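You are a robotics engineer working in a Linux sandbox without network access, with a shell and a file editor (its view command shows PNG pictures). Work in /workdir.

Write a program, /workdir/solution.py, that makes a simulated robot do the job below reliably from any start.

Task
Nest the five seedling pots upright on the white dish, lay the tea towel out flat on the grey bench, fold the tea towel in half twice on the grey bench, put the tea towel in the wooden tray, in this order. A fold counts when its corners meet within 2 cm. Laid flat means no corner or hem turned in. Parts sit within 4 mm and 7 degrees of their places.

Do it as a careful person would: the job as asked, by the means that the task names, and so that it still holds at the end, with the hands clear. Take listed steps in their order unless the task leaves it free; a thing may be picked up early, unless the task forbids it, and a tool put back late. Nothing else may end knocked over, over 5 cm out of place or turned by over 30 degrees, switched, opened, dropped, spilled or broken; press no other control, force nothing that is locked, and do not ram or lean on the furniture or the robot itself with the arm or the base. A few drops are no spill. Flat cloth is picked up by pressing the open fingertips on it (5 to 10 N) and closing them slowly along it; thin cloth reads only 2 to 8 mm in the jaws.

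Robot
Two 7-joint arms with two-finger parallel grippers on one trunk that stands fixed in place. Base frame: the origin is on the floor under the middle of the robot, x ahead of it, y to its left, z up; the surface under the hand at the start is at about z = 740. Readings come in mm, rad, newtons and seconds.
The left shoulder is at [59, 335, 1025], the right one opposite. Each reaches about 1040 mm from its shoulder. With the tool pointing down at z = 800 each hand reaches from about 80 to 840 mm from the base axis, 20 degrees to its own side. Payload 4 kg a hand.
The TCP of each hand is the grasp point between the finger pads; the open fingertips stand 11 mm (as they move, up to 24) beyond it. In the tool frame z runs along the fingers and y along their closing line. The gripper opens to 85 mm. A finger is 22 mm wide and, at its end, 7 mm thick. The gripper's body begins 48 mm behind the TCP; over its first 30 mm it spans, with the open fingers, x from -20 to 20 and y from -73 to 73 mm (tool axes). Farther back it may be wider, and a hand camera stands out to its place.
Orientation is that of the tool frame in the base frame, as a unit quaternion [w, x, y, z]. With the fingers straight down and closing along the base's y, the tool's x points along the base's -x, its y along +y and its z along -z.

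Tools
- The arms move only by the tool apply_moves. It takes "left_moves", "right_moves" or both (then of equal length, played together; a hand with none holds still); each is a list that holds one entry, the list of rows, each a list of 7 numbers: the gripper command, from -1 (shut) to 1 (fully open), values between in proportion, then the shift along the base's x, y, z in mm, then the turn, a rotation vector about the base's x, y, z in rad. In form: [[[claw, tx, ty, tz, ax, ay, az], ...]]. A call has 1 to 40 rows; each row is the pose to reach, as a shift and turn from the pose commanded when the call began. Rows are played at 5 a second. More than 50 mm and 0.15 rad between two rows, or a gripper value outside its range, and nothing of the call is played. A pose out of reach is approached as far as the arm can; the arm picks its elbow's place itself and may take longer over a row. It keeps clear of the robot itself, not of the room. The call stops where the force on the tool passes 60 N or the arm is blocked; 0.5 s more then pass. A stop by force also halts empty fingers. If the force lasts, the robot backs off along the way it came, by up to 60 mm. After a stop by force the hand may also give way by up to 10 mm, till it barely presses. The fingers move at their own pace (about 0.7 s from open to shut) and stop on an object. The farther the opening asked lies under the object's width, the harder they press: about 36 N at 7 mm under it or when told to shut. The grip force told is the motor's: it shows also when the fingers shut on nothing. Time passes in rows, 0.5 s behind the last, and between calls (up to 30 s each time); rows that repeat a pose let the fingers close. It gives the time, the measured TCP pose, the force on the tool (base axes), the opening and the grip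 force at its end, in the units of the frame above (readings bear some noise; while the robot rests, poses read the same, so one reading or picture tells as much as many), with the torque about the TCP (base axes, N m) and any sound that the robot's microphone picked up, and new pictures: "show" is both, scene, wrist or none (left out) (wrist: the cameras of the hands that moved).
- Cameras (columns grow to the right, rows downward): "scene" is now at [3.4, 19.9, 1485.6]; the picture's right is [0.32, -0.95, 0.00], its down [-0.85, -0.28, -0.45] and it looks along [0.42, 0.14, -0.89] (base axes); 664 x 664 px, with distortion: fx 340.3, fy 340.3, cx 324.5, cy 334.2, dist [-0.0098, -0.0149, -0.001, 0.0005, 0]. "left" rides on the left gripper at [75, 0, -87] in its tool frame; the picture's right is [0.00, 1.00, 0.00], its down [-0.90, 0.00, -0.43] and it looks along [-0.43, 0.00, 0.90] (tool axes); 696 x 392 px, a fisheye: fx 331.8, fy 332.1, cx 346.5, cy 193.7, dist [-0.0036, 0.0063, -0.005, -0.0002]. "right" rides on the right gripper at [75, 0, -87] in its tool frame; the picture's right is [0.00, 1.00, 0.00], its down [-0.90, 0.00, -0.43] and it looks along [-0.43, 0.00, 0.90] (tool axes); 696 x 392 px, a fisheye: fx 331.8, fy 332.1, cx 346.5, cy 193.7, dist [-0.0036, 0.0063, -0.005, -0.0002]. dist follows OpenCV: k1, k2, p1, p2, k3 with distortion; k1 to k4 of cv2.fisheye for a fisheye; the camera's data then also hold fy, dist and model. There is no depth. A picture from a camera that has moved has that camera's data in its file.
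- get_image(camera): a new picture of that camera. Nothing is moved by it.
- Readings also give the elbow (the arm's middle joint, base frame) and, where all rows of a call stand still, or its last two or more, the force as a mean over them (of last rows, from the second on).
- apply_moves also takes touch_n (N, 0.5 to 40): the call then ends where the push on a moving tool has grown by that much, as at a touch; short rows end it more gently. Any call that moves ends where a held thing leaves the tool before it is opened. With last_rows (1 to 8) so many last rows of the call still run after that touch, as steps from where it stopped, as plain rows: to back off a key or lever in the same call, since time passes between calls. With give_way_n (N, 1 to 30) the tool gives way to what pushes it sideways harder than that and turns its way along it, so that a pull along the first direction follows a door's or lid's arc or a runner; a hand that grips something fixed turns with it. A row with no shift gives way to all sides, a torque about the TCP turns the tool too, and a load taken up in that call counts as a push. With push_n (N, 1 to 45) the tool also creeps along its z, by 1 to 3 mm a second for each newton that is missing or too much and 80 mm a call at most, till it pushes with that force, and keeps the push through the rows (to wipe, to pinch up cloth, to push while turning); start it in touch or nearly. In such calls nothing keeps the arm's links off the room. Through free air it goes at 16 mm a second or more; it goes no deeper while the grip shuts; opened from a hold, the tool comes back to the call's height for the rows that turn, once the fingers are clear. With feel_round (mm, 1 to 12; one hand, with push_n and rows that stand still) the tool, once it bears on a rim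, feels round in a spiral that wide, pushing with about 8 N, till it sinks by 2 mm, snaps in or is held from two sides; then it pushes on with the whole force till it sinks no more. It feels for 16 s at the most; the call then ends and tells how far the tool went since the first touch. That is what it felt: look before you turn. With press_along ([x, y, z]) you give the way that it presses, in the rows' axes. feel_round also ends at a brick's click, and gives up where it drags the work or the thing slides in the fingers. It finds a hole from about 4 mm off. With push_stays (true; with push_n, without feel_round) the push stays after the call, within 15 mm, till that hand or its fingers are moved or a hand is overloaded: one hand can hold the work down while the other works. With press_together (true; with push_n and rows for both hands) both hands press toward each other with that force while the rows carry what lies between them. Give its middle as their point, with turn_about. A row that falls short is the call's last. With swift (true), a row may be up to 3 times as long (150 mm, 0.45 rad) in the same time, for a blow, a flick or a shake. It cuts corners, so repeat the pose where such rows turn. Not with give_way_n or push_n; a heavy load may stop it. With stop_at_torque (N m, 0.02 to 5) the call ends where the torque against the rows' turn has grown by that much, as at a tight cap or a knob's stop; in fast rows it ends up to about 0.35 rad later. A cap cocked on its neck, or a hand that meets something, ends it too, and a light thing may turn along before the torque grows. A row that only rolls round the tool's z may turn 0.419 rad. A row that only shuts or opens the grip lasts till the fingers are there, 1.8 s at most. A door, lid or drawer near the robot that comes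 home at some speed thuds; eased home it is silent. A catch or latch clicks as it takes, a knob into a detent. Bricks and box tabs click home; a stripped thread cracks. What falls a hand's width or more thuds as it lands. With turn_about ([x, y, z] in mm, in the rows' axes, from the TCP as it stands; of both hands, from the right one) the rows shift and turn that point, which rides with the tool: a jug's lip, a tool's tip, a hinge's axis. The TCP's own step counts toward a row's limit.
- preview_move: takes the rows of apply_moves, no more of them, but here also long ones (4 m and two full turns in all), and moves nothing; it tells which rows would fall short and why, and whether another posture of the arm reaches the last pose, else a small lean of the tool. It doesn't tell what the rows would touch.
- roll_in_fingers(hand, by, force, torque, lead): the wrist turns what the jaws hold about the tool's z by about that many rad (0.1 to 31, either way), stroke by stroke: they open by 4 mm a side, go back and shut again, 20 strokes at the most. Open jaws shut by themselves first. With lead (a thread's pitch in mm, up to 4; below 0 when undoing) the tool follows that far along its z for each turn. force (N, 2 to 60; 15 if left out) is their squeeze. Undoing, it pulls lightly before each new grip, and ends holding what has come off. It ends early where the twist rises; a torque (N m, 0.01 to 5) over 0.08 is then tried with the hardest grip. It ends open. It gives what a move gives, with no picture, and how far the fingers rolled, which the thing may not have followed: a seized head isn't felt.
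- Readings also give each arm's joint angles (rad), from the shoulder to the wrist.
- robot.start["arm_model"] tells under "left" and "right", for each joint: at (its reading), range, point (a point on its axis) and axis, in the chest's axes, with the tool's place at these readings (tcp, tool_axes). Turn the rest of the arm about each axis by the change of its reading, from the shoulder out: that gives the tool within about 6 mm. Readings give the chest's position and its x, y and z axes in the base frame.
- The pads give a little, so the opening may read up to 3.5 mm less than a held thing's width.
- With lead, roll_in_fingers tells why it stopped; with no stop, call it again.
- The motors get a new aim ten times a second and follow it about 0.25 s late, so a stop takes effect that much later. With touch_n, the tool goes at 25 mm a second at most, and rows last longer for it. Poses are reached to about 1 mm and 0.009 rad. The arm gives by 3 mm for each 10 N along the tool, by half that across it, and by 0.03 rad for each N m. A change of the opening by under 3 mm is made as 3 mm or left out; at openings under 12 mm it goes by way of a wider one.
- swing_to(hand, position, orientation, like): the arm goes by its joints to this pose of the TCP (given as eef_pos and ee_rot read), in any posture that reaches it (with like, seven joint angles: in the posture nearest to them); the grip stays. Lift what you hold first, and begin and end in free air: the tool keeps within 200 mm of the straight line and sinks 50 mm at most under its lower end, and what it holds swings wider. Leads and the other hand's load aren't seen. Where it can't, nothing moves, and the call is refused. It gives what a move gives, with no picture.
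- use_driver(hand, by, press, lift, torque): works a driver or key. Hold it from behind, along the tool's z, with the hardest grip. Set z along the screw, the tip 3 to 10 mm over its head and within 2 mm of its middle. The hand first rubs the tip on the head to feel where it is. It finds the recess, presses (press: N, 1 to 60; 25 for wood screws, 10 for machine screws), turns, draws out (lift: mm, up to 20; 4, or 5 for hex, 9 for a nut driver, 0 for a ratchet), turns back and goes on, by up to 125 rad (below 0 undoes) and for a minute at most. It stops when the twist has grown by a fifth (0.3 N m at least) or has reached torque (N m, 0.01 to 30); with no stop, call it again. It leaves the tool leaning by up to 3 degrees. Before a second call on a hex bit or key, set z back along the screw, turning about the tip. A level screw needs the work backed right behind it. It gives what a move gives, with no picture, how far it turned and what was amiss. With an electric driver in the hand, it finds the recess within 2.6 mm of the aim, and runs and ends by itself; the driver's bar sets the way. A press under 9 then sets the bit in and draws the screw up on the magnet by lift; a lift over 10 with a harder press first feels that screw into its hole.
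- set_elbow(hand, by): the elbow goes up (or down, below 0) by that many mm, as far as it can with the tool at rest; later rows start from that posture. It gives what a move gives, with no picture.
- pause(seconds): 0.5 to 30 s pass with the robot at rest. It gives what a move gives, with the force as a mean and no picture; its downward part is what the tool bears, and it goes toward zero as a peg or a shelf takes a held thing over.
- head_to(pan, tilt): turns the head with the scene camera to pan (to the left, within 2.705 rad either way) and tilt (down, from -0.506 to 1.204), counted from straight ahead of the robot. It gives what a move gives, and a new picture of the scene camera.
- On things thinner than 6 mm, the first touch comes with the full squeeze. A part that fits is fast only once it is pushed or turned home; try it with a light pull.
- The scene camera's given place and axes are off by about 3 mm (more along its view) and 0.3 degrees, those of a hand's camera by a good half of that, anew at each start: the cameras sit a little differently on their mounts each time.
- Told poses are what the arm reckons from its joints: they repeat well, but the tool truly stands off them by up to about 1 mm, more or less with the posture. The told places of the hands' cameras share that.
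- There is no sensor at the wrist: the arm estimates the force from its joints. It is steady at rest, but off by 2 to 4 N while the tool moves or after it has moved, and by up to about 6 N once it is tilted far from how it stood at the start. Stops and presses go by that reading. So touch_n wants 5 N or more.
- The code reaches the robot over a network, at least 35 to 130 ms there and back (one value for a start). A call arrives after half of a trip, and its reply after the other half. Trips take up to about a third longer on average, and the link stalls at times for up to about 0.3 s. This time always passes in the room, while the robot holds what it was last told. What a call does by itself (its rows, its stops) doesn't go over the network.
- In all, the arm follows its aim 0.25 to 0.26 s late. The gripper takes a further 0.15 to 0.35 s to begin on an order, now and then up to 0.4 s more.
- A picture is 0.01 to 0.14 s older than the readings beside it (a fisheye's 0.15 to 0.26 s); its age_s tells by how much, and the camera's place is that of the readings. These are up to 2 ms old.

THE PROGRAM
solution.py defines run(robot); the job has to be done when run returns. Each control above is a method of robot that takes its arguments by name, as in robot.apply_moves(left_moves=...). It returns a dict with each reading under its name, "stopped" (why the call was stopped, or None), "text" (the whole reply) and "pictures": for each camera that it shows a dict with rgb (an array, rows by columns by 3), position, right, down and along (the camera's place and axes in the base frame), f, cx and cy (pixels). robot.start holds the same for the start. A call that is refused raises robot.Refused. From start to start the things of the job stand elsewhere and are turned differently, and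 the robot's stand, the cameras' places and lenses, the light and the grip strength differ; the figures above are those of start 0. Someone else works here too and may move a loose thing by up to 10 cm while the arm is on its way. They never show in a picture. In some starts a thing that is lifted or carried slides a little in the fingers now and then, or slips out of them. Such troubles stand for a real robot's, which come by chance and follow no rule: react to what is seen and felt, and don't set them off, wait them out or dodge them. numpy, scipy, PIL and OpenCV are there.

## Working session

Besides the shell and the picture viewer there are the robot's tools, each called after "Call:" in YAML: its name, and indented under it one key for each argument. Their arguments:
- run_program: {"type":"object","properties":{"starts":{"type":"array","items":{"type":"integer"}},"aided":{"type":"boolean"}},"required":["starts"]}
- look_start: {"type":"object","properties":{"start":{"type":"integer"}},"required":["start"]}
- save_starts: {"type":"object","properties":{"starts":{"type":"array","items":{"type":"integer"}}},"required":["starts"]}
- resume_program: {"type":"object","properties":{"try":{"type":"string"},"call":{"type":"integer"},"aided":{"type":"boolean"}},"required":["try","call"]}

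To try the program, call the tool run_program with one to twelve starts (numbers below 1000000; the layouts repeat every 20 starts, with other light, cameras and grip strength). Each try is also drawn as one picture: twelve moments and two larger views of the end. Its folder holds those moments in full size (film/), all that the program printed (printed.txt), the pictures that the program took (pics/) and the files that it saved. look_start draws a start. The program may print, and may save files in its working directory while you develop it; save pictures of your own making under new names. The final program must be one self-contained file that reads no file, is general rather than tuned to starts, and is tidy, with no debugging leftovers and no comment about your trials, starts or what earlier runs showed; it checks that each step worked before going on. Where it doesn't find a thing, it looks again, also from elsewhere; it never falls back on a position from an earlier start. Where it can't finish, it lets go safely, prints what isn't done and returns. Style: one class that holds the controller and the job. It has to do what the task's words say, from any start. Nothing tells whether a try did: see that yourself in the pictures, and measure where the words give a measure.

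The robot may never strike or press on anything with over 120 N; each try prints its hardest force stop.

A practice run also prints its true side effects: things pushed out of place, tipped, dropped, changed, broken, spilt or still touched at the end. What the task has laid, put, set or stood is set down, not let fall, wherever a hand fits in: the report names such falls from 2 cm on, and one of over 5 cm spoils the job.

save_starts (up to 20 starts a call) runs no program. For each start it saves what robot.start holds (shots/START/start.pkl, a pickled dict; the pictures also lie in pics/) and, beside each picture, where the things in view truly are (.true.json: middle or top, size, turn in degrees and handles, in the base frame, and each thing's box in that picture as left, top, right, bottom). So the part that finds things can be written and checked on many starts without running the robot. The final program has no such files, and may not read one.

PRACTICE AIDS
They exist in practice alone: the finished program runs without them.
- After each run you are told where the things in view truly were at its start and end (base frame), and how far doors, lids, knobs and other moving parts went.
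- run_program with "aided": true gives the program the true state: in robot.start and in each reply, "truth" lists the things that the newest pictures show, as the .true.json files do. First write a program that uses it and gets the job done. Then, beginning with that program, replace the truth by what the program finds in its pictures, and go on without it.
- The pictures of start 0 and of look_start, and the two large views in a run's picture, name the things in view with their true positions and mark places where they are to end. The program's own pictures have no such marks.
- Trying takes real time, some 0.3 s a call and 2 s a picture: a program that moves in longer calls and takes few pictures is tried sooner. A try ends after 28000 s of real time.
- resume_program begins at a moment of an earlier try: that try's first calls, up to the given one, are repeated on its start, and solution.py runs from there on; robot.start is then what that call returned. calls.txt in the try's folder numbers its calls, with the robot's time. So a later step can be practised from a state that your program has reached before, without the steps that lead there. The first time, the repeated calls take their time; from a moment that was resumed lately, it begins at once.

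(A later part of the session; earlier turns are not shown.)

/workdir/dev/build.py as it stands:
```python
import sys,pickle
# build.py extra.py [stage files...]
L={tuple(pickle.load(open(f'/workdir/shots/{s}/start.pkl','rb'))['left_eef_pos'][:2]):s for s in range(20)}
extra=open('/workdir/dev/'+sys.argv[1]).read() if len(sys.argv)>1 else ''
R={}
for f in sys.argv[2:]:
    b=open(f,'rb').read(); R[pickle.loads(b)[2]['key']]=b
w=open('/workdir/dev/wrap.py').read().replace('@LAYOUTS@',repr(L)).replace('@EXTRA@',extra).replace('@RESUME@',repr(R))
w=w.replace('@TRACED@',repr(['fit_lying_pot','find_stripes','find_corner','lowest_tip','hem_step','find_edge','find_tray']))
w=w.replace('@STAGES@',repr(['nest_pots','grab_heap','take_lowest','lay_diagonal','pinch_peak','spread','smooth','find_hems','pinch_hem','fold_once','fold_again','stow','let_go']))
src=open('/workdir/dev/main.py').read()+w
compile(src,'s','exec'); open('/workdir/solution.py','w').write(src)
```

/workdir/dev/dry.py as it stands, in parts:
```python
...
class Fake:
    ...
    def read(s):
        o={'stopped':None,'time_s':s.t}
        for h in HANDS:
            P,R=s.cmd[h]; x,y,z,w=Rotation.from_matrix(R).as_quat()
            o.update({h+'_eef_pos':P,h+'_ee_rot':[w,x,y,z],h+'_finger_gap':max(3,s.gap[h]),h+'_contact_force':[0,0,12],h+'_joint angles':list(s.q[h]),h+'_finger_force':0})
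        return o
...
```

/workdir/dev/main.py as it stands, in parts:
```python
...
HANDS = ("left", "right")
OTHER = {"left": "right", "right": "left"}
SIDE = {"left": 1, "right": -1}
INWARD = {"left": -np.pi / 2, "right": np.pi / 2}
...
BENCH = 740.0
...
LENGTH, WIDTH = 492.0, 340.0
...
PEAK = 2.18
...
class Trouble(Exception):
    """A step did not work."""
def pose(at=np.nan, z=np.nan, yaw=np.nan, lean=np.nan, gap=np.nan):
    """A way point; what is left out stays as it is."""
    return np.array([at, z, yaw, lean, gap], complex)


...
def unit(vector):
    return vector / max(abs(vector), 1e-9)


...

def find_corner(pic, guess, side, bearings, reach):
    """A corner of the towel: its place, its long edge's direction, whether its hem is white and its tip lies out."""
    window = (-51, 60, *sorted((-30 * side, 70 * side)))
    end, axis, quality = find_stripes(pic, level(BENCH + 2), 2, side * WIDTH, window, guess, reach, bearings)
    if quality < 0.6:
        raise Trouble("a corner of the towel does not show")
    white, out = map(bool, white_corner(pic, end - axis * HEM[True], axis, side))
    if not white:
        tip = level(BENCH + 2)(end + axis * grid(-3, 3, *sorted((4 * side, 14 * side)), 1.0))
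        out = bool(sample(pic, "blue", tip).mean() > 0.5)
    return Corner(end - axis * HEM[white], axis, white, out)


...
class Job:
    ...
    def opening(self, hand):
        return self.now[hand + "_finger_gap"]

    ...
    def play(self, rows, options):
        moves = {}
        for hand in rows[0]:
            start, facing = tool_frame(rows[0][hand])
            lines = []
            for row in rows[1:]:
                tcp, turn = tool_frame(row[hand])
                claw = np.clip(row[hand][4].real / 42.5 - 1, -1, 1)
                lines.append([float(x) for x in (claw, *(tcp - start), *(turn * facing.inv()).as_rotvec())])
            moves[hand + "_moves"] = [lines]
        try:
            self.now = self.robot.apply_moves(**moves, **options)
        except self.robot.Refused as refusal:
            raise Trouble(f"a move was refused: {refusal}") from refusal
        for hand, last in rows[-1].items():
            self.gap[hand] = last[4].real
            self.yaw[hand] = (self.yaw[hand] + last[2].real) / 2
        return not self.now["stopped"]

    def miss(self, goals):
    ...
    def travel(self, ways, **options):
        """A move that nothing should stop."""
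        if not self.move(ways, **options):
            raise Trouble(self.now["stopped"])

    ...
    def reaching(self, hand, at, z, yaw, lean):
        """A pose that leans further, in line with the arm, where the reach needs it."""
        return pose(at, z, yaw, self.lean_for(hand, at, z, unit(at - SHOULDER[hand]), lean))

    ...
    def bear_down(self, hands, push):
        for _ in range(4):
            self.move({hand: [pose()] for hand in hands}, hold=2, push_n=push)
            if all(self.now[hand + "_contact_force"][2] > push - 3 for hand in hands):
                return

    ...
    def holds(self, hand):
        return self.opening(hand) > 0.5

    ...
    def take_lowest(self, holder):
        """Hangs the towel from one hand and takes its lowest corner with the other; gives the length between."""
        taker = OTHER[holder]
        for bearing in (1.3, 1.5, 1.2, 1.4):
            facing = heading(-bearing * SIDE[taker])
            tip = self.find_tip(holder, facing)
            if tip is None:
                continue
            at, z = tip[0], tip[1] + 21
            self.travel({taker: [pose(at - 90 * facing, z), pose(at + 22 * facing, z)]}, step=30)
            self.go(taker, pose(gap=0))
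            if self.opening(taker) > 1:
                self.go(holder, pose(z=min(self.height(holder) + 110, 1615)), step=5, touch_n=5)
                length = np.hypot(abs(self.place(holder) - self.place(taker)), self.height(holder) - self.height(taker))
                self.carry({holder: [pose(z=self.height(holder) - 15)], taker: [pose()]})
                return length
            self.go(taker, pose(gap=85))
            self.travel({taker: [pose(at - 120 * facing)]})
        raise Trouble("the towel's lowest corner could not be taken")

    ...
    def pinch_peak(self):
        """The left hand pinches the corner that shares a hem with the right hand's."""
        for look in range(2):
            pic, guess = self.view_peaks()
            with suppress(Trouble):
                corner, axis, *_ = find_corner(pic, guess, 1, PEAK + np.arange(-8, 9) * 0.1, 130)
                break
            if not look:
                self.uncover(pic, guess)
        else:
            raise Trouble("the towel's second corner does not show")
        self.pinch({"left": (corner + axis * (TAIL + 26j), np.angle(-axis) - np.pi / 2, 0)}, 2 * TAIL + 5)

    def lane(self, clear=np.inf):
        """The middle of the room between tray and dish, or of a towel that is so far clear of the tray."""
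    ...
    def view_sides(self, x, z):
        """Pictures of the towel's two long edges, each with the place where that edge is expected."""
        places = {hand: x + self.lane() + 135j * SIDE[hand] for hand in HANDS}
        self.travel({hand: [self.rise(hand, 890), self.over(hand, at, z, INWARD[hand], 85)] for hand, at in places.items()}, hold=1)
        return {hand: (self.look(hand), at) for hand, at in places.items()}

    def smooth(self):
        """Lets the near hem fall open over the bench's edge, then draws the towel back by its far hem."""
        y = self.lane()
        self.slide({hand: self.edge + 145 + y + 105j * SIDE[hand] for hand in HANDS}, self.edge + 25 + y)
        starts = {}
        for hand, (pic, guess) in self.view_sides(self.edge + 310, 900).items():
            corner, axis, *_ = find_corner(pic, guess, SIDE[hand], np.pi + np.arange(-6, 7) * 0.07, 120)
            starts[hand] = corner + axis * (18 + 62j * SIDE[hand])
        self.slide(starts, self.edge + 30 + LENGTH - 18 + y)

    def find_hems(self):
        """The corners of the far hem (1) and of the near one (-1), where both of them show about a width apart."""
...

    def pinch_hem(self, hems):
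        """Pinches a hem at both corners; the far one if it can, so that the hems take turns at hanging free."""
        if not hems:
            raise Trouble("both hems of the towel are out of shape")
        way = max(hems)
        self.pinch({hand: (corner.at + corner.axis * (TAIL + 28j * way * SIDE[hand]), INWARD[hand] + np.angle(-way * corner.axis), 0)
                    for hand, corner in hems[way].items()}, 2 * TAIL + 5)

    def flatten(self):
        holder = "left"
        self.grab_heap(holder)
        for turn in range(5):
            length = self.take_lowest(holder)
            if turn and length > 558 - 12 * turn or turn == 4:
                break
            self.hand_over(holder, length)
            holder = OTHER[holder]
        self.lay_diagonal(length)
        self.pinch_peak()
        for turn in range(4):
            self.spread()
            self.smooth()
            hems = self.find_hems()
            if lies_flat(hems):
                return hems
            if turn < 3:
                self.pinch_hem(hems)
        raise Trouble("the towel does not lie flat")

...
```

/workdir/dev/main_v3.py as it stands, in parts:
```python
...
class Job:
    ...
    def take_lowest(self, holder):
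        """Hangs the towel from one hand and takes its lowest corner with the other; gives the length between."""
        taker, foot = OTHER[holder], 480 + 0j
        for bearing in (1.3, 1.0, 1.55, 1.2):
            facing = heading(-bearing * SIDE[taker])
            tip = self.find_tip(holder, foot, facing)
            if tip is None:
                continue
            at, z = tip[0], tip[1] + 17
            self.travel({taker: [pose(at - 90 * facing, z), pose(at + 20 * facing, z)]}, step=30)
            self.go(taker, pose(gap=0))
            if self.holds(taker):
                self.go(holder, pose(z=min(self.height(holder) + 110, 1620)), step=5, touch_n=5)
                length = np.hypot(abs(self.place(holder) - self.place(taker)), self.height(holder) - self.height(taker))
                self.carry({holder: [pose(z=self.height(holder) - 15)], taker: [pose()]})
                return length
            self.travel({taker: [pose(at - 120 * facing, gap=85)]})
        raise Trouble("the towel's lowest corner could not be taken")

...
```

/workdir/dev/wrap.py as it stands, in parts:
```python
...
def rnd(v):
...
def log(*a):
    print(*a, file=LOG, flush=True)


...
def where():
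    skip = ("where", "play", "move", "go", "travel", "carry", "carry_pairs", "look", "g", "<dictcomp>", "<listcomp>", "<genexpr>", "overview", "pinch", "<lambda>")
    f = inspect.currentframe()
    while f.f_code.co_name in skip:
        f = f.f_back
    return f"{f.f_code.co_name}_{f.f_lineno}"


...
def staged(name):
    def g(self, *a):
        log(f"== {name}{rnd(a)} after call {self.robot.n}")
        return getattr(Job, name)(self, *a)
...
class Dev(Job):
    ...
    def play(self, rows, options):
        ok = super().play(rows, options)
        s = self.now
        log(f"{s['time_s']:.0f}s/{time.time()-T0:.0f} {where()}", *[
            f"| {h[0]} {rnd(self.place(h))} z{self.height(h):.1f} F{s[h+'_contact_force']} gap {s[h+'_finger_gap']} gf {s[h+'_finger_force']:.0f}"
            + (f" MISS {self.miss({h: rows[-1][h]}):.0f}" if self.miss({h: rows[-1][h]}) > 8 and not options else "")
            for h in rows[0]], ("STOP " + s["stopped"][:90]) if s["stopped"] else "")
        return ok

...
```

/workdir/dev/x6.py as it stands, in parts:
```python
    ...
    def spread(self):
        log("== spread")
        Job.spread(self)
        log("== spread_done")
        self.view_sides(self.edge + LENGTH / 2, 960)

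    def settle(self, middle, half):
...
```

```bash
cd /workdir && python - <<'E'
s=open('dev/main.py').read()
def rep(a,b):
    global s
    assert s.count(a)==1,(a,s.count(a)); s=s.replace(a,b)
rep('''        return not self.now["stopped"]
''','''        if "left the tool" in (self.now["stopped"] or ""):
            raise Trouble("what the hand held slipped out")
        return not self.now["stopped"]
''')
rep('return self.opening(hand) > 0.5','return self.opening(hand) > 1.1')
rep('if self.opening(taker) > 1:','if self.holds(taker):')
rep('def find_corner(pic, guess, side, bearings, reach):','def find_corner(pic, guess, side, bearings, reach, least=0.6):')
rep('if quality < 0.6:\n        raise Trouble("a corner','if quality < least:\n        raise Trouble("a corner')
rep('guess, 1, PEAK + np.arange(-8, 9) * 0.1, 130)','guess, 1, PEAK + np.arange(-8, 9) * 0.1, 130, 0.75)')
rep('''            corner, axis, *_ = find_corner(pic, guess, SIDE[hand], np.pi + np.arange(-6, 7) * 0.07, 120)
            starts[hand] = corner + axis * (18 + 62j * SIDE[hand])
''','''            with suppress(Trouble):
                corner, axis, *_ = find_corner(pic, guess, SIDE[hand], np.pi + np.arange(-6, 7) * 0.07, 120)
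                starts[hand] = corner + axis * (18 + 62j * SIDE[hand])
        if not starts:
            raise Trouble("the towel's far hem does not show")
        if len(starts) < 2 or abs(starts["left"] - starts["right"] - 1j * (WIDTH - 124)) > 65:
            hand = max(starts, key=lambda hand: SIDE[hand] * (starts[hand] - y).imag)
            starts[hand] += 20j * SIDE[hand]
            starts[OTHER[hand]] = starts[hand] - 175j * SIDE[hand]
''')
rep('''    def pinch_hem(self''','''    def iron(self, hem):
        """Strokes the near corners outward and presses them down, since a pinch leaves them curled."""
        middle, across = (hem["left"].at + hem["right"].at) / 2, unit(hem["left"].at - hem["right"].at)
        ways = {}
        for hand in HANDS:
            tip, inward = middle + SIDE[hand] * across * WIDTH / 2, -across * (1j + SIDE[hand])
            ways[hand] = [self.reaching(hand, tip + inward * d, BENCH + z, INWARD[hand], 0) for d, z in ((50, 50), (50, 8), (9, 7))]
            ways[hand][0][4] = 0
        self.travel({hand: way[:2] for hand, way in ways.items()})
        self.travel({hand: way[2:] for hand, way in ways.items()}, step=10)
        self.bear_down(HANDS, 9)
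        self.travel({hand: [pose(z=800)] for hand in HANDS}, step=20)

    def pinch_hem(self''')
rep('''            hems = self.find_hems()
            if lies_flat''','''            hems = self.find_hems()
            if len(hems) == 2:
                self.iron(hems[-1])
                hems = self.find_hems()
            if lies_flat''')
open('dev/main.py','w').write(s)
s=open('dev/wrap.py').read()
s=s.replace('''        ok = super().play(rows, options)
''','''        try:
            ok = super().play(rows, options)
        except Trouble as t:
            log("TROUBLE", where(), t, self.now.get("stopped"))
            raise
''').replace('log(f"== {name}{rnd(a)} after','log(f"== {name}{rnd(a)[:40]} after')
open('dev/wrap.py','w').write(s)
s=open('dev/build.py').read().replace("'hem_step',","").replace("'pinch_hem',","'iron','pinch_hem',")
open('dev/build.py','w').write(s)
s=open('dev/x6.py').read()
s=s.replace('''        log("== spread_done")
        self.view_sides(self.edge + LENGTH / 2, 960)
''','')
open('dev/x6.py','w').write(s)
E
cat dev/dry.py | head -80; python dev/dry.py x6.py 8 19 2>&1 | tail -30
```

```text
"""Kinematic dry run with stubbed vision: catches Python errors, reach problems and arm clashes."""
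import sys,json,pickle,inspect; sys.path.insert(0,'dev')
import numpy as np, main, geo
from main import *
def seg(a,b,c,d):
    t=np.linspace(0,1,12)[:,None]; return np.linalg.norm((a+t*(b-a))[:,None]-(c+t*(d-c))[None],axis=2).min()
class Fake:
    class Refused(Exception): pass
    def __init__(s,S):
        s.start=S; s.q={h:np.array(S[h+'_joint angles']) for h in HANDS}; s.gap={h:85 for h in HANDS}; s.t=0; s.said={}
        s.cmd={h:geo.fk(h,s.q[h])[:2] for h in HANDS}; s.start=dict(S,**s.read())
    def read(s):
        o={'stopped':None,'time_s':s.t}
        for h in HANDS:
            P,R=s.cmd[h]; x,y,z,w=Rotation.from_matrix(R).as_quat()
            o.update({h+'_eef_pos':P,h+'_ee_rot':[w,x,y,z],h+'_finger_gap':max(3,s.gap[h]),h+'_contact_force':[0,0,12],h+'_joint angles':list(s.q[h]),h+'_finger_force':0})
        return o
    def say(s,kind,v):
        f=[x for x in inspect.stack() if x.function not in ('say','apply_moves','play','move','go','travel','carry','carry_pairs','press','pinch','bear_down','slide','shut','arc')][0]
        k=(f.function,f.lineno,kind); s.said[k]=max(s.said.get(k,-1e9),round(v,2))
    def apply_moves(s,left_moves=None,right_moves=None,**k):
        mv={h:m[0] for h,m in zip(HANDS,(left_moves,right_moves)) if m}
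        base=dict(s.cmd); n=len(list(mv.values())[0]); assert n<=40
        for h,m in mv.items():
            m=np.array([[0]*7]+m); assert np.linalg.norm(np.diff(m[:,1:4],axis=0),axis=1).max()<=50
            r=Rotation.from_rotvec(m[:,4:]); assert (r[1:]*r[:-1].inv()).magnitude().max()<=0.15
        for i in range(n):
            for h,m in mv.items():
                p=base[h][0]+m[i][1:4]; r=Rotation.from_rotvec(m[i][4:])*Rotation.from_matrix(base[h][1])
                q=s.q[h].copy(); q[2]*=0.9
                s.q[h],e,er=geo.ik(h,p,r,q,40); s.cmd[h]=p,r.as_matrix(); s.gap[h]=(m[i][0]+1)*42.5
                if e>2 or er>0.02: s.say(h+' short',e+100*er)
            C={}
            for h in HANDS:
                P,R,pts,_=geo.fk(h,s.q[h])
                C[h]=[(pts[1],pts[3],50),(pts[3],pts[5],47),(pts[5],P-R[:,2]*100,47),(P-R[:,2]*100,P+R[:,2]*15,22),(P-R[:,2]*110+R[:,0]*30,P-R[:,2]*100+R[:,0]*80,28),(P-R[:,2]*150,P-R[:,2]*150-R[:,0]*55,28)]
            N=['upper','fore','wrist','fingers','camera','back']
            d,i1,i2=min((seg(a,b,c,e)-r1-r2,i1,i2) for i1,(a,b,r1) in enumerate(C['left']) for i2,(c,e,r2) in enumerate(C['right']))
            if d<20: s.say(f'clash {N[i1]}/{N[i2]}',-d)
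            for h in HANDS:
                d=min(seg(a,b,np.array([3,10,740.]),np.array([3,20,1520.]))-r-50 for a,b,r in C[h])
                if d<0: s.say('trunk',-d)
                if s.stack is not None:
                    d=min(seg(a,b,s.stack-[0,0,100],s.stack)-r-29 for a,b,r in C[h])
                    if d<30: s.say('stack',-d)
        s.t+=n*.2+.5
        return s.read()
    stack=None
    def head_to(s,**k): return s.read()
    def swing_to(s,hand,like,**k):
        P,R=s.cmd[hand]; s.q[hand]=geo.ik(hand,P,Rotation.from_matrix(R),like)[0]; s.say('swing '+hand,1); return s.read()
    def pause(s,**k): return s.read()
    def get_image(s,camera): return s.start
DX,DY=0,0
def go(n):
    S=pickle.load(open(f'shots/{n}/start.pkl','rb'))
    T=json.load(open(f'shots/{n}/pics/000_left.true.json'))['things']+json.load(open(f'shots/{n}/pics/000_scene.true.json'))['things']
    pots=list({complex(*t['centre'][:2]) for t in T if t['name']=='seedling pot'}); dish=[complex(*t['centre'][:2]) for t in T if t['name']=='white dish'][0]
    main.find_pots=lambda pic,z:list(pots); main.find_dish=lambda *a:(dish,1); main.fit_rim=lambda pic,l,g,z,*a:(g,z,1)
    def fs(pic,plane,count,width,window,guess,reach,angles):
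        ax=heading(np.mean(angles)); return guess-ax*complex(window[0]+window[1],window[2]+window[3])/2,ax,1
    main.find_stripes=fs; main.hanging_outline=lambda *a:np.array([900.]); main.lowest_tip=lambda *a:np.array([540+DX,DY,950.])
    def fc(pic,guess,side,bearings,reach):
        ax=heading(np.mean(bearings)); return Corner(guess-ax*(26+35j*side),ax,bool(ax.real>0),True)
    main.find_corner=fc; main.find_edge=lambda *a:181.
    tr=[t for t in T if t['name']=='wooden tray'][0]; ax=heading(np.radians(tr['yaw'])); ax=ax if abs(ax.real)>.7 else 1j*ax
    main.find_tray=lambda p:(complex(*tr['centre'][:2]),ax*np.sign(ax.real),315,235)
    R=Fake(S)
    ns=dict(vars(main),log=lambda *a:0,rnd=str,traceback=__import__('traceback'))
    exec('class X(Job):\n    pass\n'+(open('dev/'+EXTRA).read() if EXTRA else ''),ns)
    class D(ns['X']):
        layout=n; own=np.array([[500,40,741],[500,45,741],[500,380,741],[500,385,741.]]); truth=[dict(name='tea towel',corners=[[280,50,741],[520,50,741],[280,230,741],[520,230,741]])]
        GAP2=GAP3=60; PUSH2=PUSH3=9; INSET=20; TILT3=0
        def let_go(s):
            import traceback; traceback.print_exc(); raise SystemExit
        def find_hems(s):
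            o=Job.find_hems(s); s.k=getattr(s,'k',0)+1
            if s.k==1: o[1]['left']=o[1]['left']._replace(out=False)
            return o
        def fold_again(s,m,w):
Traceback (most recent call last):
  File "/workdir/dev/dry.py", line 92, in <module>
    for n in sys.argv[1+bool(EXTRA):]: go(int(n))
                                       ~~^^^^^^^^
  File "/workdir/dev/dry.py", line 88, in go
    D(R).work()
    ~~~~~~~~~^^
  File "/workdir/dev/main.py", line 993, in work
    self.handle_towel()
    ~~~~~~~~~~~~~~~~~^^
  File "/workdir/dev/main.py", line 982, in handle_towel
    self.stow(*self.fold_again(*self.fold_once(self.flatten())))
                                               ~~~~~~~~~~~~^^
  File "/workdir/dev/dry.py", line 87, in flatten
    def flatten(s): R.stack=np.array([dish.real,dish.imag,850]); return Job.flatten(s)
                                                                        ~~~~~~~~~~~^^^
  File "/workdir/dev/main.py", line 888, in flatten
    self.pinch_peak()
    ~~~~~~~~~~~~~~~^^
  File "/workdir/dev/main.py", line 780, in pinch_peak
    corner, axis, *_ = find_corner(pic, guess, 1, PEAK + np.arange(-8, 9) * 0.1, 130, 0.75)
                       ~~~~~~~~~~~^^^^^^^^^^^^^^^^^^^^^^^^^^^^^^^^^^^^^^^^^^^^^^^^^^^^^^^^^
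TypeError: go.<locals>.fc() takes 5 positional arguments but 6 were given
```

```bash
cd /workdir && sed -i 's/def fc(pic,guess,side,bearings,reach):/def fc(pic,guess,side,bearings,reach,least=0):/; s/if s.k==1: o\[1\]/if s.k==2: o[1]/' dev/dry.py && python dev/dry.py x6.py 8 19 2>&1 | tail -30 && python dev/build.py x6.py && python -c "
import runpy; ns=runpy.run_path('solution.py'); print(ns['rnd']({1:2}), [n for n in vars(ns['Dev']) if not n.startswith('_')])"
```

```text
8 time 295
    ('fold_once', 917, 'stack') -26.75
    ('view_edges', 36, 'stack') -28.89
    ('release', 949, 'clash upper/fore') 2.35
    ('release', 950, 'clash upper/fore') -17.52
    ('scoop', 937, 'clash upper/wrist') -2.71
    ('scoop', 937, 'clash upper/fore') 15.62
    ('scoop', 939, 'clash upper/fore') 1.55
    ('stow', 95, 'clash upper/fore') -10.13
19 time 294
    ('hang', 799, 'clash camera/camera') -20.0
    ('release', 949, 'clash upper/wrist') -14.61
    ('release', 949, 'clash upper/fore') -6.88
    ('release', 950, 'clash upper/fore') -18.12
    ('stow', 95, 'clash fore/fore') -3.94
    ('stow', 95, 'clash back/camera') -11.77
    ('stow', 97, 'clash back/camera') 0.06
    ('release', 948, 'clash back/camera') -2.18
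    ('release', 949, 'clash back/camera') -1.55
    ('release', 950, 'clash back/camera') -18.81
{1: 2} ['play', 'look', 'ORDER', 'index', 'restarts', 'corners', 'outline', 'nest_pots', 'spread', 'settle', 'let_go', 'view_edges', 'view_top', 'fold_again', 'stow', 'grab_heap', 'take_lowest', 'lay_diagonal', 'pinch_peak', 'smooth', 'find_hems', 'iron', 'pinch_hem', 'fold_once']
```

Call:
run_program:
  starts: [0,2,3,4,8,9,10,11,12,13,15,19]
  aided: true

```text
start 0: the program ran to its end; ended at 418 s after 252 calls; force stops 0; side effects: none; picture: runs/018_start0/film.png
truly, at the start (base frame, mm): white dish middle [507.0, 508.0, 746.0], turned -81.0 degrees; seedling pot middle [267.0, 610.0, 768.0], turned -66.0 degrees; seedling pot middle [284.0, 511.0, 768.0], turned -86.0 degrees; seedling pot middle [356.0, 599.0, 768.0], turned -85.0 degrees; seedling pot middle [401.0, 497.0, 768.0], turned -69.0 degrees; seedling pot middle [490.0, 595.0, 768.0], turned -90.0 degrees; tea towel middle [448.0, 157.0, 766.0], its own corners [[466.0, 305.0, 741.0], [388.0, 156.0, 743.0], [527.0, 67.0, 741.0], [435.0, 152.0, 816.0]], 20% lying open; grey bench top [580.0, 180.0, 740.0], turned 90.0 degrees; linen tray top [392.0, -193.0, 746.0], turned -81.0 degrees; wooden tray middle [392.0, -193.0, 755.0], turned -81.0 degrees
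truly, at the end (base frame, mm): white dish middle [507.0, 508.0, 746.0], turned -81.0 degrees; seedling pot middle [267.0, 610.0, 768.0], turned -66.0 degrees; seedling pot middle [322.0, 512.0, 764.0], turned -97.0 degrees; seedling pot middle [356.0, 599.0, 768.0], turned -85.0 degrees; seedling pot middle [401.0, 497.0, 768.0], turned -69.0 degrees; seedling pot middle [490.0, 595.0, 768.0], turned -90.0 degrees; tea towel middle [485.0, 158.0, 746.0], its own corners [[266.0, 321.0, 755.0], [750.0, 257.0, 741.0], [697.0, 122.0, 743.0], [268.0, 30.0, 753.0]], 63% lying open; grey bench top [580.0, 180.0, 740.0], turned 90.0 degrees; linen tray top [392.0, -193.0, 746.0], turned -81.0 degrees
Starting the towel again: the towel's second corner does not show
Starting the towel again: both hems of the towel are out of shape

    job.work()
    ~~~~~~~~^^
  File "solution.py", line 993, in work
    self.handle_towel()
    ~~~~~~~~~~~~~~~~~^^
  File "solution.py", line 986, in handle_towel
    self.let_go()
    ~~~~~~~~~~~^^
  File "solution.py", line 1127, in let_go
    raise RuntimeError("enough")
RuntimeError: enough

start 2: the program ran to its end; ended at 591 s after 307 calls; force stops 0; side effects: none; picture: runs/018_start2/film.png
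truly, at the start (base frame, mm): white dish middle [516.0, 462.0, 746.0], turned -72.0 degrees; seedling pot middle [278.0, 589.0, 768.0], turned -87.0 degrees; seedling pot middle [291.0, 503.0, 768.0], turned -110.0 degrees; seedling pot middle [407.0, 607.0, 768.0], turned -84.0 degrees; seedling pot middle [382.0, 470.0, 768.0], turned -76.0 degrees; seedling pot middle [490.0, 595.0, 768.0], turned -90.0 degrees; tea towel middle [448.0, 157.0, 766.0], its own corners [[466.0, 305.0, 741.0], [388.0, 156.0, 743.0], [527.0, 67.0, 741.0], [435.0, 152.0, 816.0]], 20% lying open; grey bench top [580.0, 180.0, 740.0], turned 90.0 degrees; linen tray top [477.0, -170.0, 746.0], turned -72.0 degrees; wooden tray middle [477.0, -170.0, 755.0], turned -72.0 degrees
truly, at the end (base frame, mm): white dish middle [516.0, 462.0, 746.0], turned -72.0 degrees; seedling pot middle [278.0, 589.0, 768.0], turned -87.0 degrees; seedling pot middle [318.0, 523.0, 768.0], turned -107.0 degrees; seedling pot middle [407.0, 607.0, 768.0], turned -84.0 degrees; seedling pot middle [382.0, 470.0, 768.0], turned -76.0 degrees; seedling pot middle [490.0, 595.0, 768.0], turned -90.0 degrees; tea towel middle [475.0, -153.0, 752.0], its own corners [[566.0, -74.0, 782.0], [568.0, -80.0, 771.0], [569.0, -44.0, 748.0], [560.0, -31.0, 747.0]], 25% lying open; grey bench top [580.0, 180.0, 740.0], turned 90.0 degrees; linen tray top [477.0, -170.0, 746.0], turned -72.0 degrees
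Starting the towel again: the towel's second corner does not show

start 3: the program ran to its end; ended at 444 s after 222 calls; force stops 0; side effects: none; picture: runs/018_start3/film.png
truly, at the start (base frame, mm): white dish middle [514.0, 488.0, 746.0], turned -100.0 degrees; seedling pot middle [300.0, 631.0, 768.0], turned -81.0 degrees; seedling pot middle [278.0, 513.0, 768.0], turned -97.0 degrees; seedling pot middle [401.0, 613.0, 768.0], turned -110.0 degrees; seedling pot middle [380.0, 501.0, 768.0], turned -79.0 degrees; seedling pot middle [483.0, 583.0, 768.0], turned -88.0 degrees; tea towel middle [448.0, 157.0, 766.0], its own corners [[466.0, 305.0, 741.0], [388.0, 156.0, 743.0], [527.0, 67.0, 741.0], [435.0, 152.0, 816.0]], 20% lying open; grey bench top [580.0, 180.0, 740.0], turned 90.0 degrees; linen tray top [470.0, -206.0, 746.0], turned -68.0 degrees; wooden tray middle [470.0, -206.0, 755.0], turned -68.0 degrees
truly, at the end (base frame, mm): white dish middle [514.0, 488.0, 746.0], turned -100.0 degrees; seedling pot middle [300.0, 631.0, 768.0], turned -81.0 degrees; seedling pot middle [311.0, 543.0, 764.0], turned -60.0 degrees; seedling pot middle [401.0, 613.0, 768.0], turned -110.0 degrees; seedling pot middle [380.0, 501.0, 768.0], turned -79.0 degrees; seedling pot middle [483.0, 583.0, 768.0], turned -88.0 degrees; tea towel middle [464.0, -189.0, 751.0], its own corners [[550.0, -83.0, 765.0], [541.0, -71.0, 763.0], [547.0, -72.0, 749.0], [538.0, -63.0, 747.0]], 26% lying open; grey bench top [580.0, 180.0, 740.0], turned 90.0 degrees; linen tray top [470.0, -206.0, 746.0], turned -68.0 degrees; wooden tray middle [470.0, -206.0, 755.0], turned -68.0 degrees

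start 4: the program ran to its end; ended at 293 s after 145 calls; force stops 0; side effects: none; picture: runs/018_start4/film.png
truly, at the start (base frame, mm): white dish middle [510.0, 474.0, 746.0], turned -116.0 degrees; seedling pot middle [275.0, 618.0, 768.0], turned -79.0 degrees; seedling pot middle [282.0, 508.0, 768.0], turned -96.0 degrees; seedling pot middle [380.0, 598.0, 768.0], turned -64.0 degrees; seedling pot middle [407.0, 502.0, 768.0], turned -88.0 degrees; seedling pot middle [480.0, 590.0, 768.0], turned -127.0 degrees; tea towel middle [448.0, 157.0, 766.0], its own corners [[466.0, 305.0, 741.0], [388.0, 156.0, 743.0], [527.0, 67.0, 741.0], [435.0, 152.0, 816.0]], 20% lying open; grey bench top [580.0, 180.0, 740.0], turned 90.0 degrees; linen tray top [413.0, -221.0, 746.0], turned -112.0 degrees; wooden tray middle [413.0, -221.0, 755.0], turned -112.0 degrees
truly, at the end (base frame, mm): white dish middle [510.0, 474.0, 746.0], turned -116.0 degrees; seedling pot middle [275.0, 618.0, 768.0], turned -79.0 degrees; seedling pot middle [309.0, 540.0, 768.0], turned -110.0 degrees; seedling pot middle [380.0, 598.0, 768.0], turned -64.0 degrees; seedling pot middle [407.0, 502.0, 768.0], turned -88.0 degrees; seedling pot middle [480.0, 590.0, 768.0], turned -127.0 degrees; tea towel middle [502.0, 185.0, 763.0], its own corners [[493.0, 162.0, 741.0], [341.0, 177.0, 741.0], [476.0, 162.0, 760.0], [598.0, 222.0, 741.0]], 25% lying open; grey bench top [580.0, 180.0, 740.0], turned 90.0 degrees; linen tray top [413.0, -221.0, 746.0], turned -112.0 degrees; wooden tray middle [413.0, -221.0, 755.0], turned -112.0 degrees
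Starting the towel again: what the hand held slipped out

    job.work()
    ~~~~~~~~^^
  File "solution.py", line 993, in work
    self.handle_towel()
    ~~~~~~~~~~~~~~~~~^^
  File "solution.py", line 986, in handle_towel
    self.let_go()
    ~~~~~~~~~~~^^
  File "solution.py", line 1127, in let_go
    raise RuntimeError("enough")
RuntimeError: enough

start 8: the program ran to its end; ended at 336 s after 172 calls; force stops 0; side effects: none; picture: runs/018_start8/film.png
truly, at the start (base frame, mm): white dish middle [498.0, 548.0, 746.0], turned -69.0 degrees; seedling pot middle [263.0, 690.0, 768.0], turned -88.0 degrees; seedling pot middle [290.0, 597.0, 768.0], turned -92.0 degrees; seedling pot middle [373.0, 691.0, 768.0], turned -118.0 degrees; seedling pot middle [388.0, 593.0, 768.0], turned -86.0 degrees; seedling pot middle [487.0, 679.0, 768.0], turned -88.0 degrees; tea towel middle [448.0, 257.0, 766.0], its own corners [[466.0, 405.0, 741.0], [388.0, 256.0, 743.0], [527.0, 167.0, 741.0], [435.0, 252.0, 816.0]], 20% lying open; grey bench top [580.0, 280.0, 740.0], turned 90.0 degrees; linen tray top [422.0, -31.0, 746.0], turned -75.0 degrees; wooden tray middle [422.0, -31.0, 755.0], turned -75.0 degrees
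truly, at the end (base frame, mm): white dish middle [551.0, 580.0, 746.0], turned -68.0 degrees; seedling pot middle [263.0, 690.0, 768.0], turned -88.0 degrees; seedling pot middle [304.0, 614.0, 768.0], turned -77.0 degrees; seedling pot middle [373.0, 691.0, 768.0], turned -118.0 degrees; seedling pot middle [388.0, 593.0, 768.0], turned -86.0 degrees; seedling pot middle [487.0, 679.0, 768.0], turned -88.0 degrees; tea towel middle [414.0, -15.0, 752.0], its own corners [[515.0, 64.0, 762.0], [506.0, 83.0, 760.0], [511.0, 95.0, 752.0], [501.0, 104.0, 756.0]], 26% lying open; grey bench top [580.0, 280.0, 740.0], turned 90.0 degrees; linen tray top [422.0, -31.0, 746.0], turned -75.0 degrees

start 9: the program ran to its end; ended at 298 s after 159 calls; force stops 0; side effects: none; picture: runs/018_start9/film.png
truly, at the start (base frame, mm): white dish middle [508.0, 472.0, 746.0], turned -96.0 degrees; seedling pot middle [273.0, 582.0, 768.0], turned -109.0 degrees; seedling pot middle [290.0, 500.0, 768.0], turned -90.0 degrees; seedling pot middle [376.0, 601.0, 768.0], turned -86.0 degrees; seedling pot middle [377.0, 475.0, 768.0], turned -80.0 degrees; seedling pot middle [480.0, 598.0, 768.0], turned -95.0 degrees; tea towel middle [448.0, 157.0, 766.0], its own corners [[466.0, 305.0, 741.0], [388.0, 156.0, 743.0], [527.0, 67.0, 741.0], [435.0, 152.0, 816.0]], 20% lying open; grey bench top [580.0, 180.0, 740.0], turned 90.0 degrees; linen tray top [414.0, -227.0, 746.0], turned -103.0 degrees; wooden tray middle [414.0, -227.0, 755.0], turned -103.0 degrees
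truly, at the end (base frame, mm): white dish middle [508.0, 472.0, 746.0], turned -96.0 degrees; seedling pot middle [273.0, 582.0, 768.0], turned -109.0 degrees; seedling pot middle [319.0, 510.0, 764.0], turned -72.0 degrees; seedling pot middle [376.0, 601.0, 768.0], turned -86.0 degrees; seedling pot middle [377.0, 475.0, 768.0], turned -80.0 degrees; seedling pot middle [480.0, 598.0, 768.0], turned -95.0 degrees; tea towel middle [419.0, -211.0, 752.0], its own corners [[556.0, -173.0, 749.0], [542.0, -201.0, 771.0], [552.0, -144.0, 765.0], [556.0, -171.0, 747.0]], 26% lying open; grey bench top [580.0, 180.0, 740.0], turned 90.0 degrees; linen tray top [414.0, -227.0, 746.0], turned -103.0 degrees; wooden tray middle [414.0, -227.0, 755.0], turned -103.0 degrees

start 10: the program ran to its end; ended at 284 s after 152 calls; force stops 0; side effects: none; picture: runs/018_start10/film.png
truly, at the start (base frame, mm): white dish middle [512.0, 497.0, 746.0], turned -107.0 degrees; seedling pot middle [297.0, 580.0, 768.0], turned -74.0 degrees; seedling pot middle [281.0, 494.0, 768.0], turned -89.0 degrees; seedling pot middle [401.0, 599.0, 768.0], turned -96.0 degrees; seedling pot middle [391.0, 511.0, 768.0], turned -80.0 degrees; seedling pot middle [490.0, 595.0, 768.0], turned -90.0 degrees; tea towel middle [448.0, 157.0, 766.0], its own corners [[466.0, 305.0, 741.0], [388.0, 157.0, 743.0], [527.0, 68.0, 741.0], [435.0, 153.0, 816.0]], 20% lying open; grey bench top [580.0, 180.0, 740.0], turned 90.0 degrees; linen tray top [407.0, -212.0, 746.0], turned -87.0 degrees; wooden tray middle [407.0, -212.0, 755.0], turned -87.0 degrees
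truly, at the end (base frame, mm): white dish middle [512.0, 497.0, 746.0], turned -107.0 degrees; seedling pot middle [297.0, 580.0, 768.0], turned -74.0 degrees; seedling pot middle [315.0, 486.0, 764.0], turned -105.0 degrees; seedling pot middle [401.0, 599.0, 768.0], turned -96.0 degrees; seedling pot middle [391.0, 511.0, 768.0], turned -80.0 degrees; seedling pot middle [490.0, 595.0, 768.0], turned -90.0 degrees; tea towel middle [404.0, -196.0, 750.0], its own corners [[511.0, -115.0, 759.0], [506.0, -97.0, 749.0], [517.0, -100.0, 749.0], [509.0, -100.0, 747.0]], 26% lying open; grey bench top [580.0, 180.0, 740.0], turned 90.0 degrees; linen tray top [407.0, -212.0, 746.0], turned -87.0 degrees; wooden tray middle [407.0, -212.0, 755.0], turned -87.0 degrees

start 11: the program ran to its end; ended at 510 s after 287 calls; force stops 0; side effects: none; picture: runs/018_start11/film.png
truly, at the start (base frame, mm): white dish middle [511.0, 464.0, 746.0], turned -113.0 degrees; seedling pot middle [295.0, 610.0, 768.0], turned -65.0 degrees; seedling pot middle [288.0, 516.0, 768.0], turned -103.0 degrees; seedling pot middle [414.0, 623.0, 768.0], turned -96.0 degrees; seedling pot middle [381.0, 491.0, 768.0], turned -104.0 degrees; seedling pot middle [490.0, 595.0, 768.0], turned -90.0 degrees; tea towel middle [448.0, 157.0, 766.0], its own corners [[466.0, 305.0, 741.0], [388.0, 156.0, 743.0], [527.0, 67.0, 741.0], [435.0, 152.0, 816.0]], 20% lying open; grey bench top [580.0, 180.0, 740.0], turned 90.0 degrees; linen tray top [454.0, -158.0, 746.0], turned -114.0 degrees; wooden tray middle [454.0, -158.0, 755.0], turned -114.0 degrees
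truly, at the end (base frame, mm): white dish middle [511.0, 464.0, 746.0], turned -113.0 degrees; seedling pot middle [295.0, 610.0, 768.0], turned -65.0 degrees; seedling pot middle [299.0, 532.0, 768.0], turned -86.0 degrees; seedling pot middle [414.0, 623.0, 768.0], turned -96.0 degrees; seedling pot middle [381.0, 491.0, 768.0], turned -104.0 degrees; seedling pot middle [490.0, 595.0, 768.0], turned -90.0 degrees; tea towel middle [443.0, 201.0, 741.0], its own corners [[210.0, 8.0, 741.0], [704.0, 50.0, 747.0], [676.0, 390.0, 741.0], [180.0, 353.0, 745.0]], 100% lying open; grey bench top [580.0, 180.0, 740.0], turned 90.0 degrees; linen tray top [454.0, -158.0, 746.0], turned -114.0 degrees
Starting the towel again: both hems of the towel are out of shape
Starting the towel again: a place is out of reach

    job.work()
    ~~~~~~~~^^
  File "solution.py", line 993, in work
    self.handle_towel()
    ~~~~~~~~~~~~~~~~~^^
  File "solution.py", line 986, in handle_towel
    self.let_go()
    ~~~~~~~~~~~^^
  File "solution.py", line 1127, in let_go
    raise RuntimeError("enough")
RuntimeError: enough

start 12: the program ran to its end; ended at 302 s after 157 calls; force stops 0; side effects: none; picture: runs/018_start12/film.png
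truly, at the start (base frame, mm): white dish middle [508.0, 472.0, 746.0], turned -90.0 degrees; seedling pot middle [308.0, 633.0, 768.0], turned -78.0 degrees; seedling pot middle [280.0, 522.0, 768.0], turned -65.0 degrees; seedling pot middle [401.0, 580.0, 768.0], turned -93.0 degrees; seedling pot middle [406.0, 486.0, 768.0], turned -83.0 degrees; seedling pot middle [492.0, 583.0, 768.0], turned -102.0 degrees; tea towel middle [448.0, 157.0, 766.0], its own corners [[466.0, 305.0, 741.0], [388.0, 156.0, 743.0], [527.0, 67.0, 741.0], [435.0, 152.0, 816.0]], 20% lying open; grey bench top [580.0, 180.0, 740.0], turned 90.0 degrees; linen tray top [489.0, -127.0, 746.0], turned -79.0 degrees; wooden tray middle [489.0, -127.0, 755.0], turned -79.0 degrees; yellow t-shirt middle [808.0, 74.0, 772.0], its own corners (two of the hem, then the upper outer ends) [[729.0, 70.0, 741.0], [801.0, 78.0, 741.0], [857.0, -24.0, 741.0], [753.0, 151.0, 741.0]], the middle of its top edge [892.0, 52.0, 745.0], 20% lying open
truly, at the end (base frame, mm): white dish middle [508.0, 472.0, 746.0], turned -90.0 degrees; seedling pot middle [308.0, 633.0, 768.0], turned -78.0 degrees; seedling pot middle [292.0, 539.0, 768.0], turned -33.0 degrees; seedling pot middle [401.0, 580.0, 768.0], turned -93.0 degrees; seedling pot middle [406.0, 486.0, 768.0], turned -83.0 degrees; seedling pot middle [492.0, 583.0, 768.0], turned -102.0 degrees; tea towel middle [492.0, -102.0, 751.0], its own corners [[592.0, -25.0, 765.0], [585.0, -7.0, 764.0], [606.0, -2.0, 748.0], [596.0, 6.0, 747.0]], 26% lying open; grey bench top [580.0, 180.0, 740.0], turned 90.0 degrees; linen tray top [489.0, -127.0, 746.0], turned -79.0 degrees

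start 13: the program ran to its end; ended at 314 s after 184 calls; force stops 0; side effects: none; picture: runs/018_start13/film.png
truly, at the start (base frame, mm): white dish middle [506.0, 463.0, 746.0], turned -71.0 degrees; seedling pot middle [268.0, 621.0, 768.0], turned -99.0 degrees; seedling pot middle [285.0, 520.0, 768.0], turned -97.0 degrees; seedling pot middle [380.0, 618.0, 768.0], turned -111.0 degrees; seedling pot middle [387.0, 501.0, 768.0], turned -69.0 degrees; seedling pot middle [483.0, 596.0, 768.0], turned -84.0 degrees; tea towel middle [448.0, 157.0, 766.0], its own corners [[466.0, 305.0, 741.0], [388.0, 157.0, 743.0], [527.0, 68.0, 741.0], [435.0, 153.0, 816.0]], 20% lying open; grey bench top [580.0, 180.0, 740.0], turned 90.0 degrees; linen tray top [454.0, -137.0, 746.0], turned -74.0 degrees; wooden tray middle [454.0, -137.0, 755.0], turned -74.0 degrees
truly, at the end (base frame, mm): white dish middle [506.0, 463.0, 746.0], turned -71.0 degrees; seedling pot middle [268.0, 621.0, 768.0], turned -99.0 degrees; seedling pot middle [292.0, 531.0, 768.0], turned -80.0 degrees; seedling pot middle [380.0, 618.0, 768.0], turned -111.0 degrees; seedling pot middle [387.0, 501.0, 768.0], turned -69.0 degrees; seedling pot middle [483.0, 596.0, 768.0], turned -84.0 degrees; tea towel middle [439.0, -120.0, 751.0], its own corners [[529.0, -28.0, 760.0], [523.0, -19.0, 769.0], [517.0, -2.0, 780.0], [515.0, -2.0, 777.0]], 26% lying open; grey bench top [580.0, 180.0, 740.0], turned 90.0 degrees; linen tray top [454.0, -137.0, 746.0], turned -74.0 degrees

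start 15: the program ran to its end; ended at 512 s after 278 calls; force stops 0; side effects: none; picture: runs/018_start15/film.png
truly, at the start (base frame, mm): white dish middle [509.0, 488.0, 746.0], turned -78.0 degrees; seedling pot middle [255.0, 600.0, 768.0], turned -74.0 degrees; seedling pot middle [280.0, 487.0, 768.0], turned -97.0 degrees; seedling pot middle [369.0, 623.0, 768.0], turned -97.0 degrees; seedling pot middle [392.0, 496.0, 768.0], turned -85.0 degrees; seedling pot middle [481.0, 583.0, 768.0], turned -94.0 degrees; tea towel middle [448.0, 157.0, 766.0], its own corners [[466.0, 305.0, 741.0], [388.0, 156.0, 743.0], [527.0, 67.0, 741.0], [435.0, 152.0, 816.0]], 20% lying open; grey bench top [580.0, 180.0, 740.0], turned 90.0 degrees; linen tray top [487.0, -132.0, 746.0], turned -91.0 degrees; wooden tray middle [487.0, -132.0, 755.0], turned -91.0 degrees
truly, at the end (base frame, mm): white dish middle [509.0, 488.0, 746.0], turned -78.0 degrees; seedling pot middle [255.0, 600.0, 768.0], turned -74.0 degrees; seedling pot middle [312.0, 484.0, 764.0], turned -126.0 degrees; seedling pot middle [369.0, 623.0, 768.0], turned -97.0 degrees; seedling pot middle [392.0, 496.0, 768.0], turned -85.0 degrees; seedling pot middle [481.0, 583.0, 768.0], turned -94.0 degrees; tea towel middle [471.0, -112.0, 752.0], its own corners [[589.0, -68.0, 758.0], [589.0, -28.0, 753.0], [588.0, -23.0, 768.0], [548.0, -21.0, 779.0]], 27% lying open; grey bench top [580.0, 180.0, 740.0], turned 90.0 degrees; linen tray top [487.0, -132.0, 746.0], turned -91.0 degrees
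Starting the towel again: both hems of the towel are out of shape

start 19: the program ran to its end; ended at 390 s after 215 calls; force stops 0; side effects: none; picture: runs/018_start19/film.png
truly, at the start (base frame, mm): white dish middle [506.0, 476.0, 746.0], turned -85.0 degrees; seedling pot middle [276.0, 634.0, 768.0], turned -127.0 degrees; seedling pot middle [279.0, 493.0, 768.0], turned -100.0 degrees; seedling pot middle [389.0, 590.0, 768.0], turned -86.0 degrees; seedling pot middle [414.0, 478.0, 768.0], turned -83.0 degrees; seedling pot middle [480.0, 592.0, 768.0], turned -93.0 degrees; tea towel middle [448.0, 157.0, 766.0], its own corners [[466.0, 305.0, 741.0], [388.0, 157.0, 743.0], [527.0, 68.0, 741.0], [435.0, 153.0, 816.0]], 20% lying open; grey bench top [580.0, 180.0, 740.0], turned 90.0 degrees; linen tray top [420.0, -229.0, 746.0], turned -116.0 degrees; wooden tray middle [420.0, -229.0, 755.0], turned -116.0 degrees
truly, at the end (base frame, mm): white dish middle [506.0, 476.0, 746.0], turned -85.0 degrees; seedling pot middle [276.0, 634.0, 768.0], turned -127.0 degrees; seedling pot middle [319.0, 515.0, 764.0], turned -79.0 degrees; seedling pot middle [389.0, 590.0, 768.0], turned -86.0 degrees; seedling pot middle [414.0, 478.0, 768.0], turned -83.0 degrees; seedling pot middle [480.0, 592.0, 768.0], turned -93.0 degrees; tea towel middle [461.0, 225.0, 746.0], its own corners [[333.0, 120.0, 742.0], [601.0, 187.0, 741.0], [753.0, 295.0, 741.0], [269.0, 398.0, 742.0]], 64% lying open; grey bench top [580.0, 180.0, 740.0], turned 90.0 degrees; linen tray top [420.0, -229.0, 746.0], turned -116.0 degrees; wooden tray middle [420.0, -229.0, 755.0], turned -116.0 degrees
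Starting the towel again: the towel's far hem does not show
Starting the towel again: both hems of the towel are out of shape

    job.work()
    ~~~~~~~~^^
  File "solution.py", line 993, in work
    self.handle_towel()
    ~~~~~~~~~~~~~~~~~^^
  File "solution.py", line 986, in handle_towel
    self.let_go()
    ~~~~~~~~~~~^^
  File "solution.py", line 1127, in let_go
    raise RuntimeError("enough")
RuntimeError: enough
```

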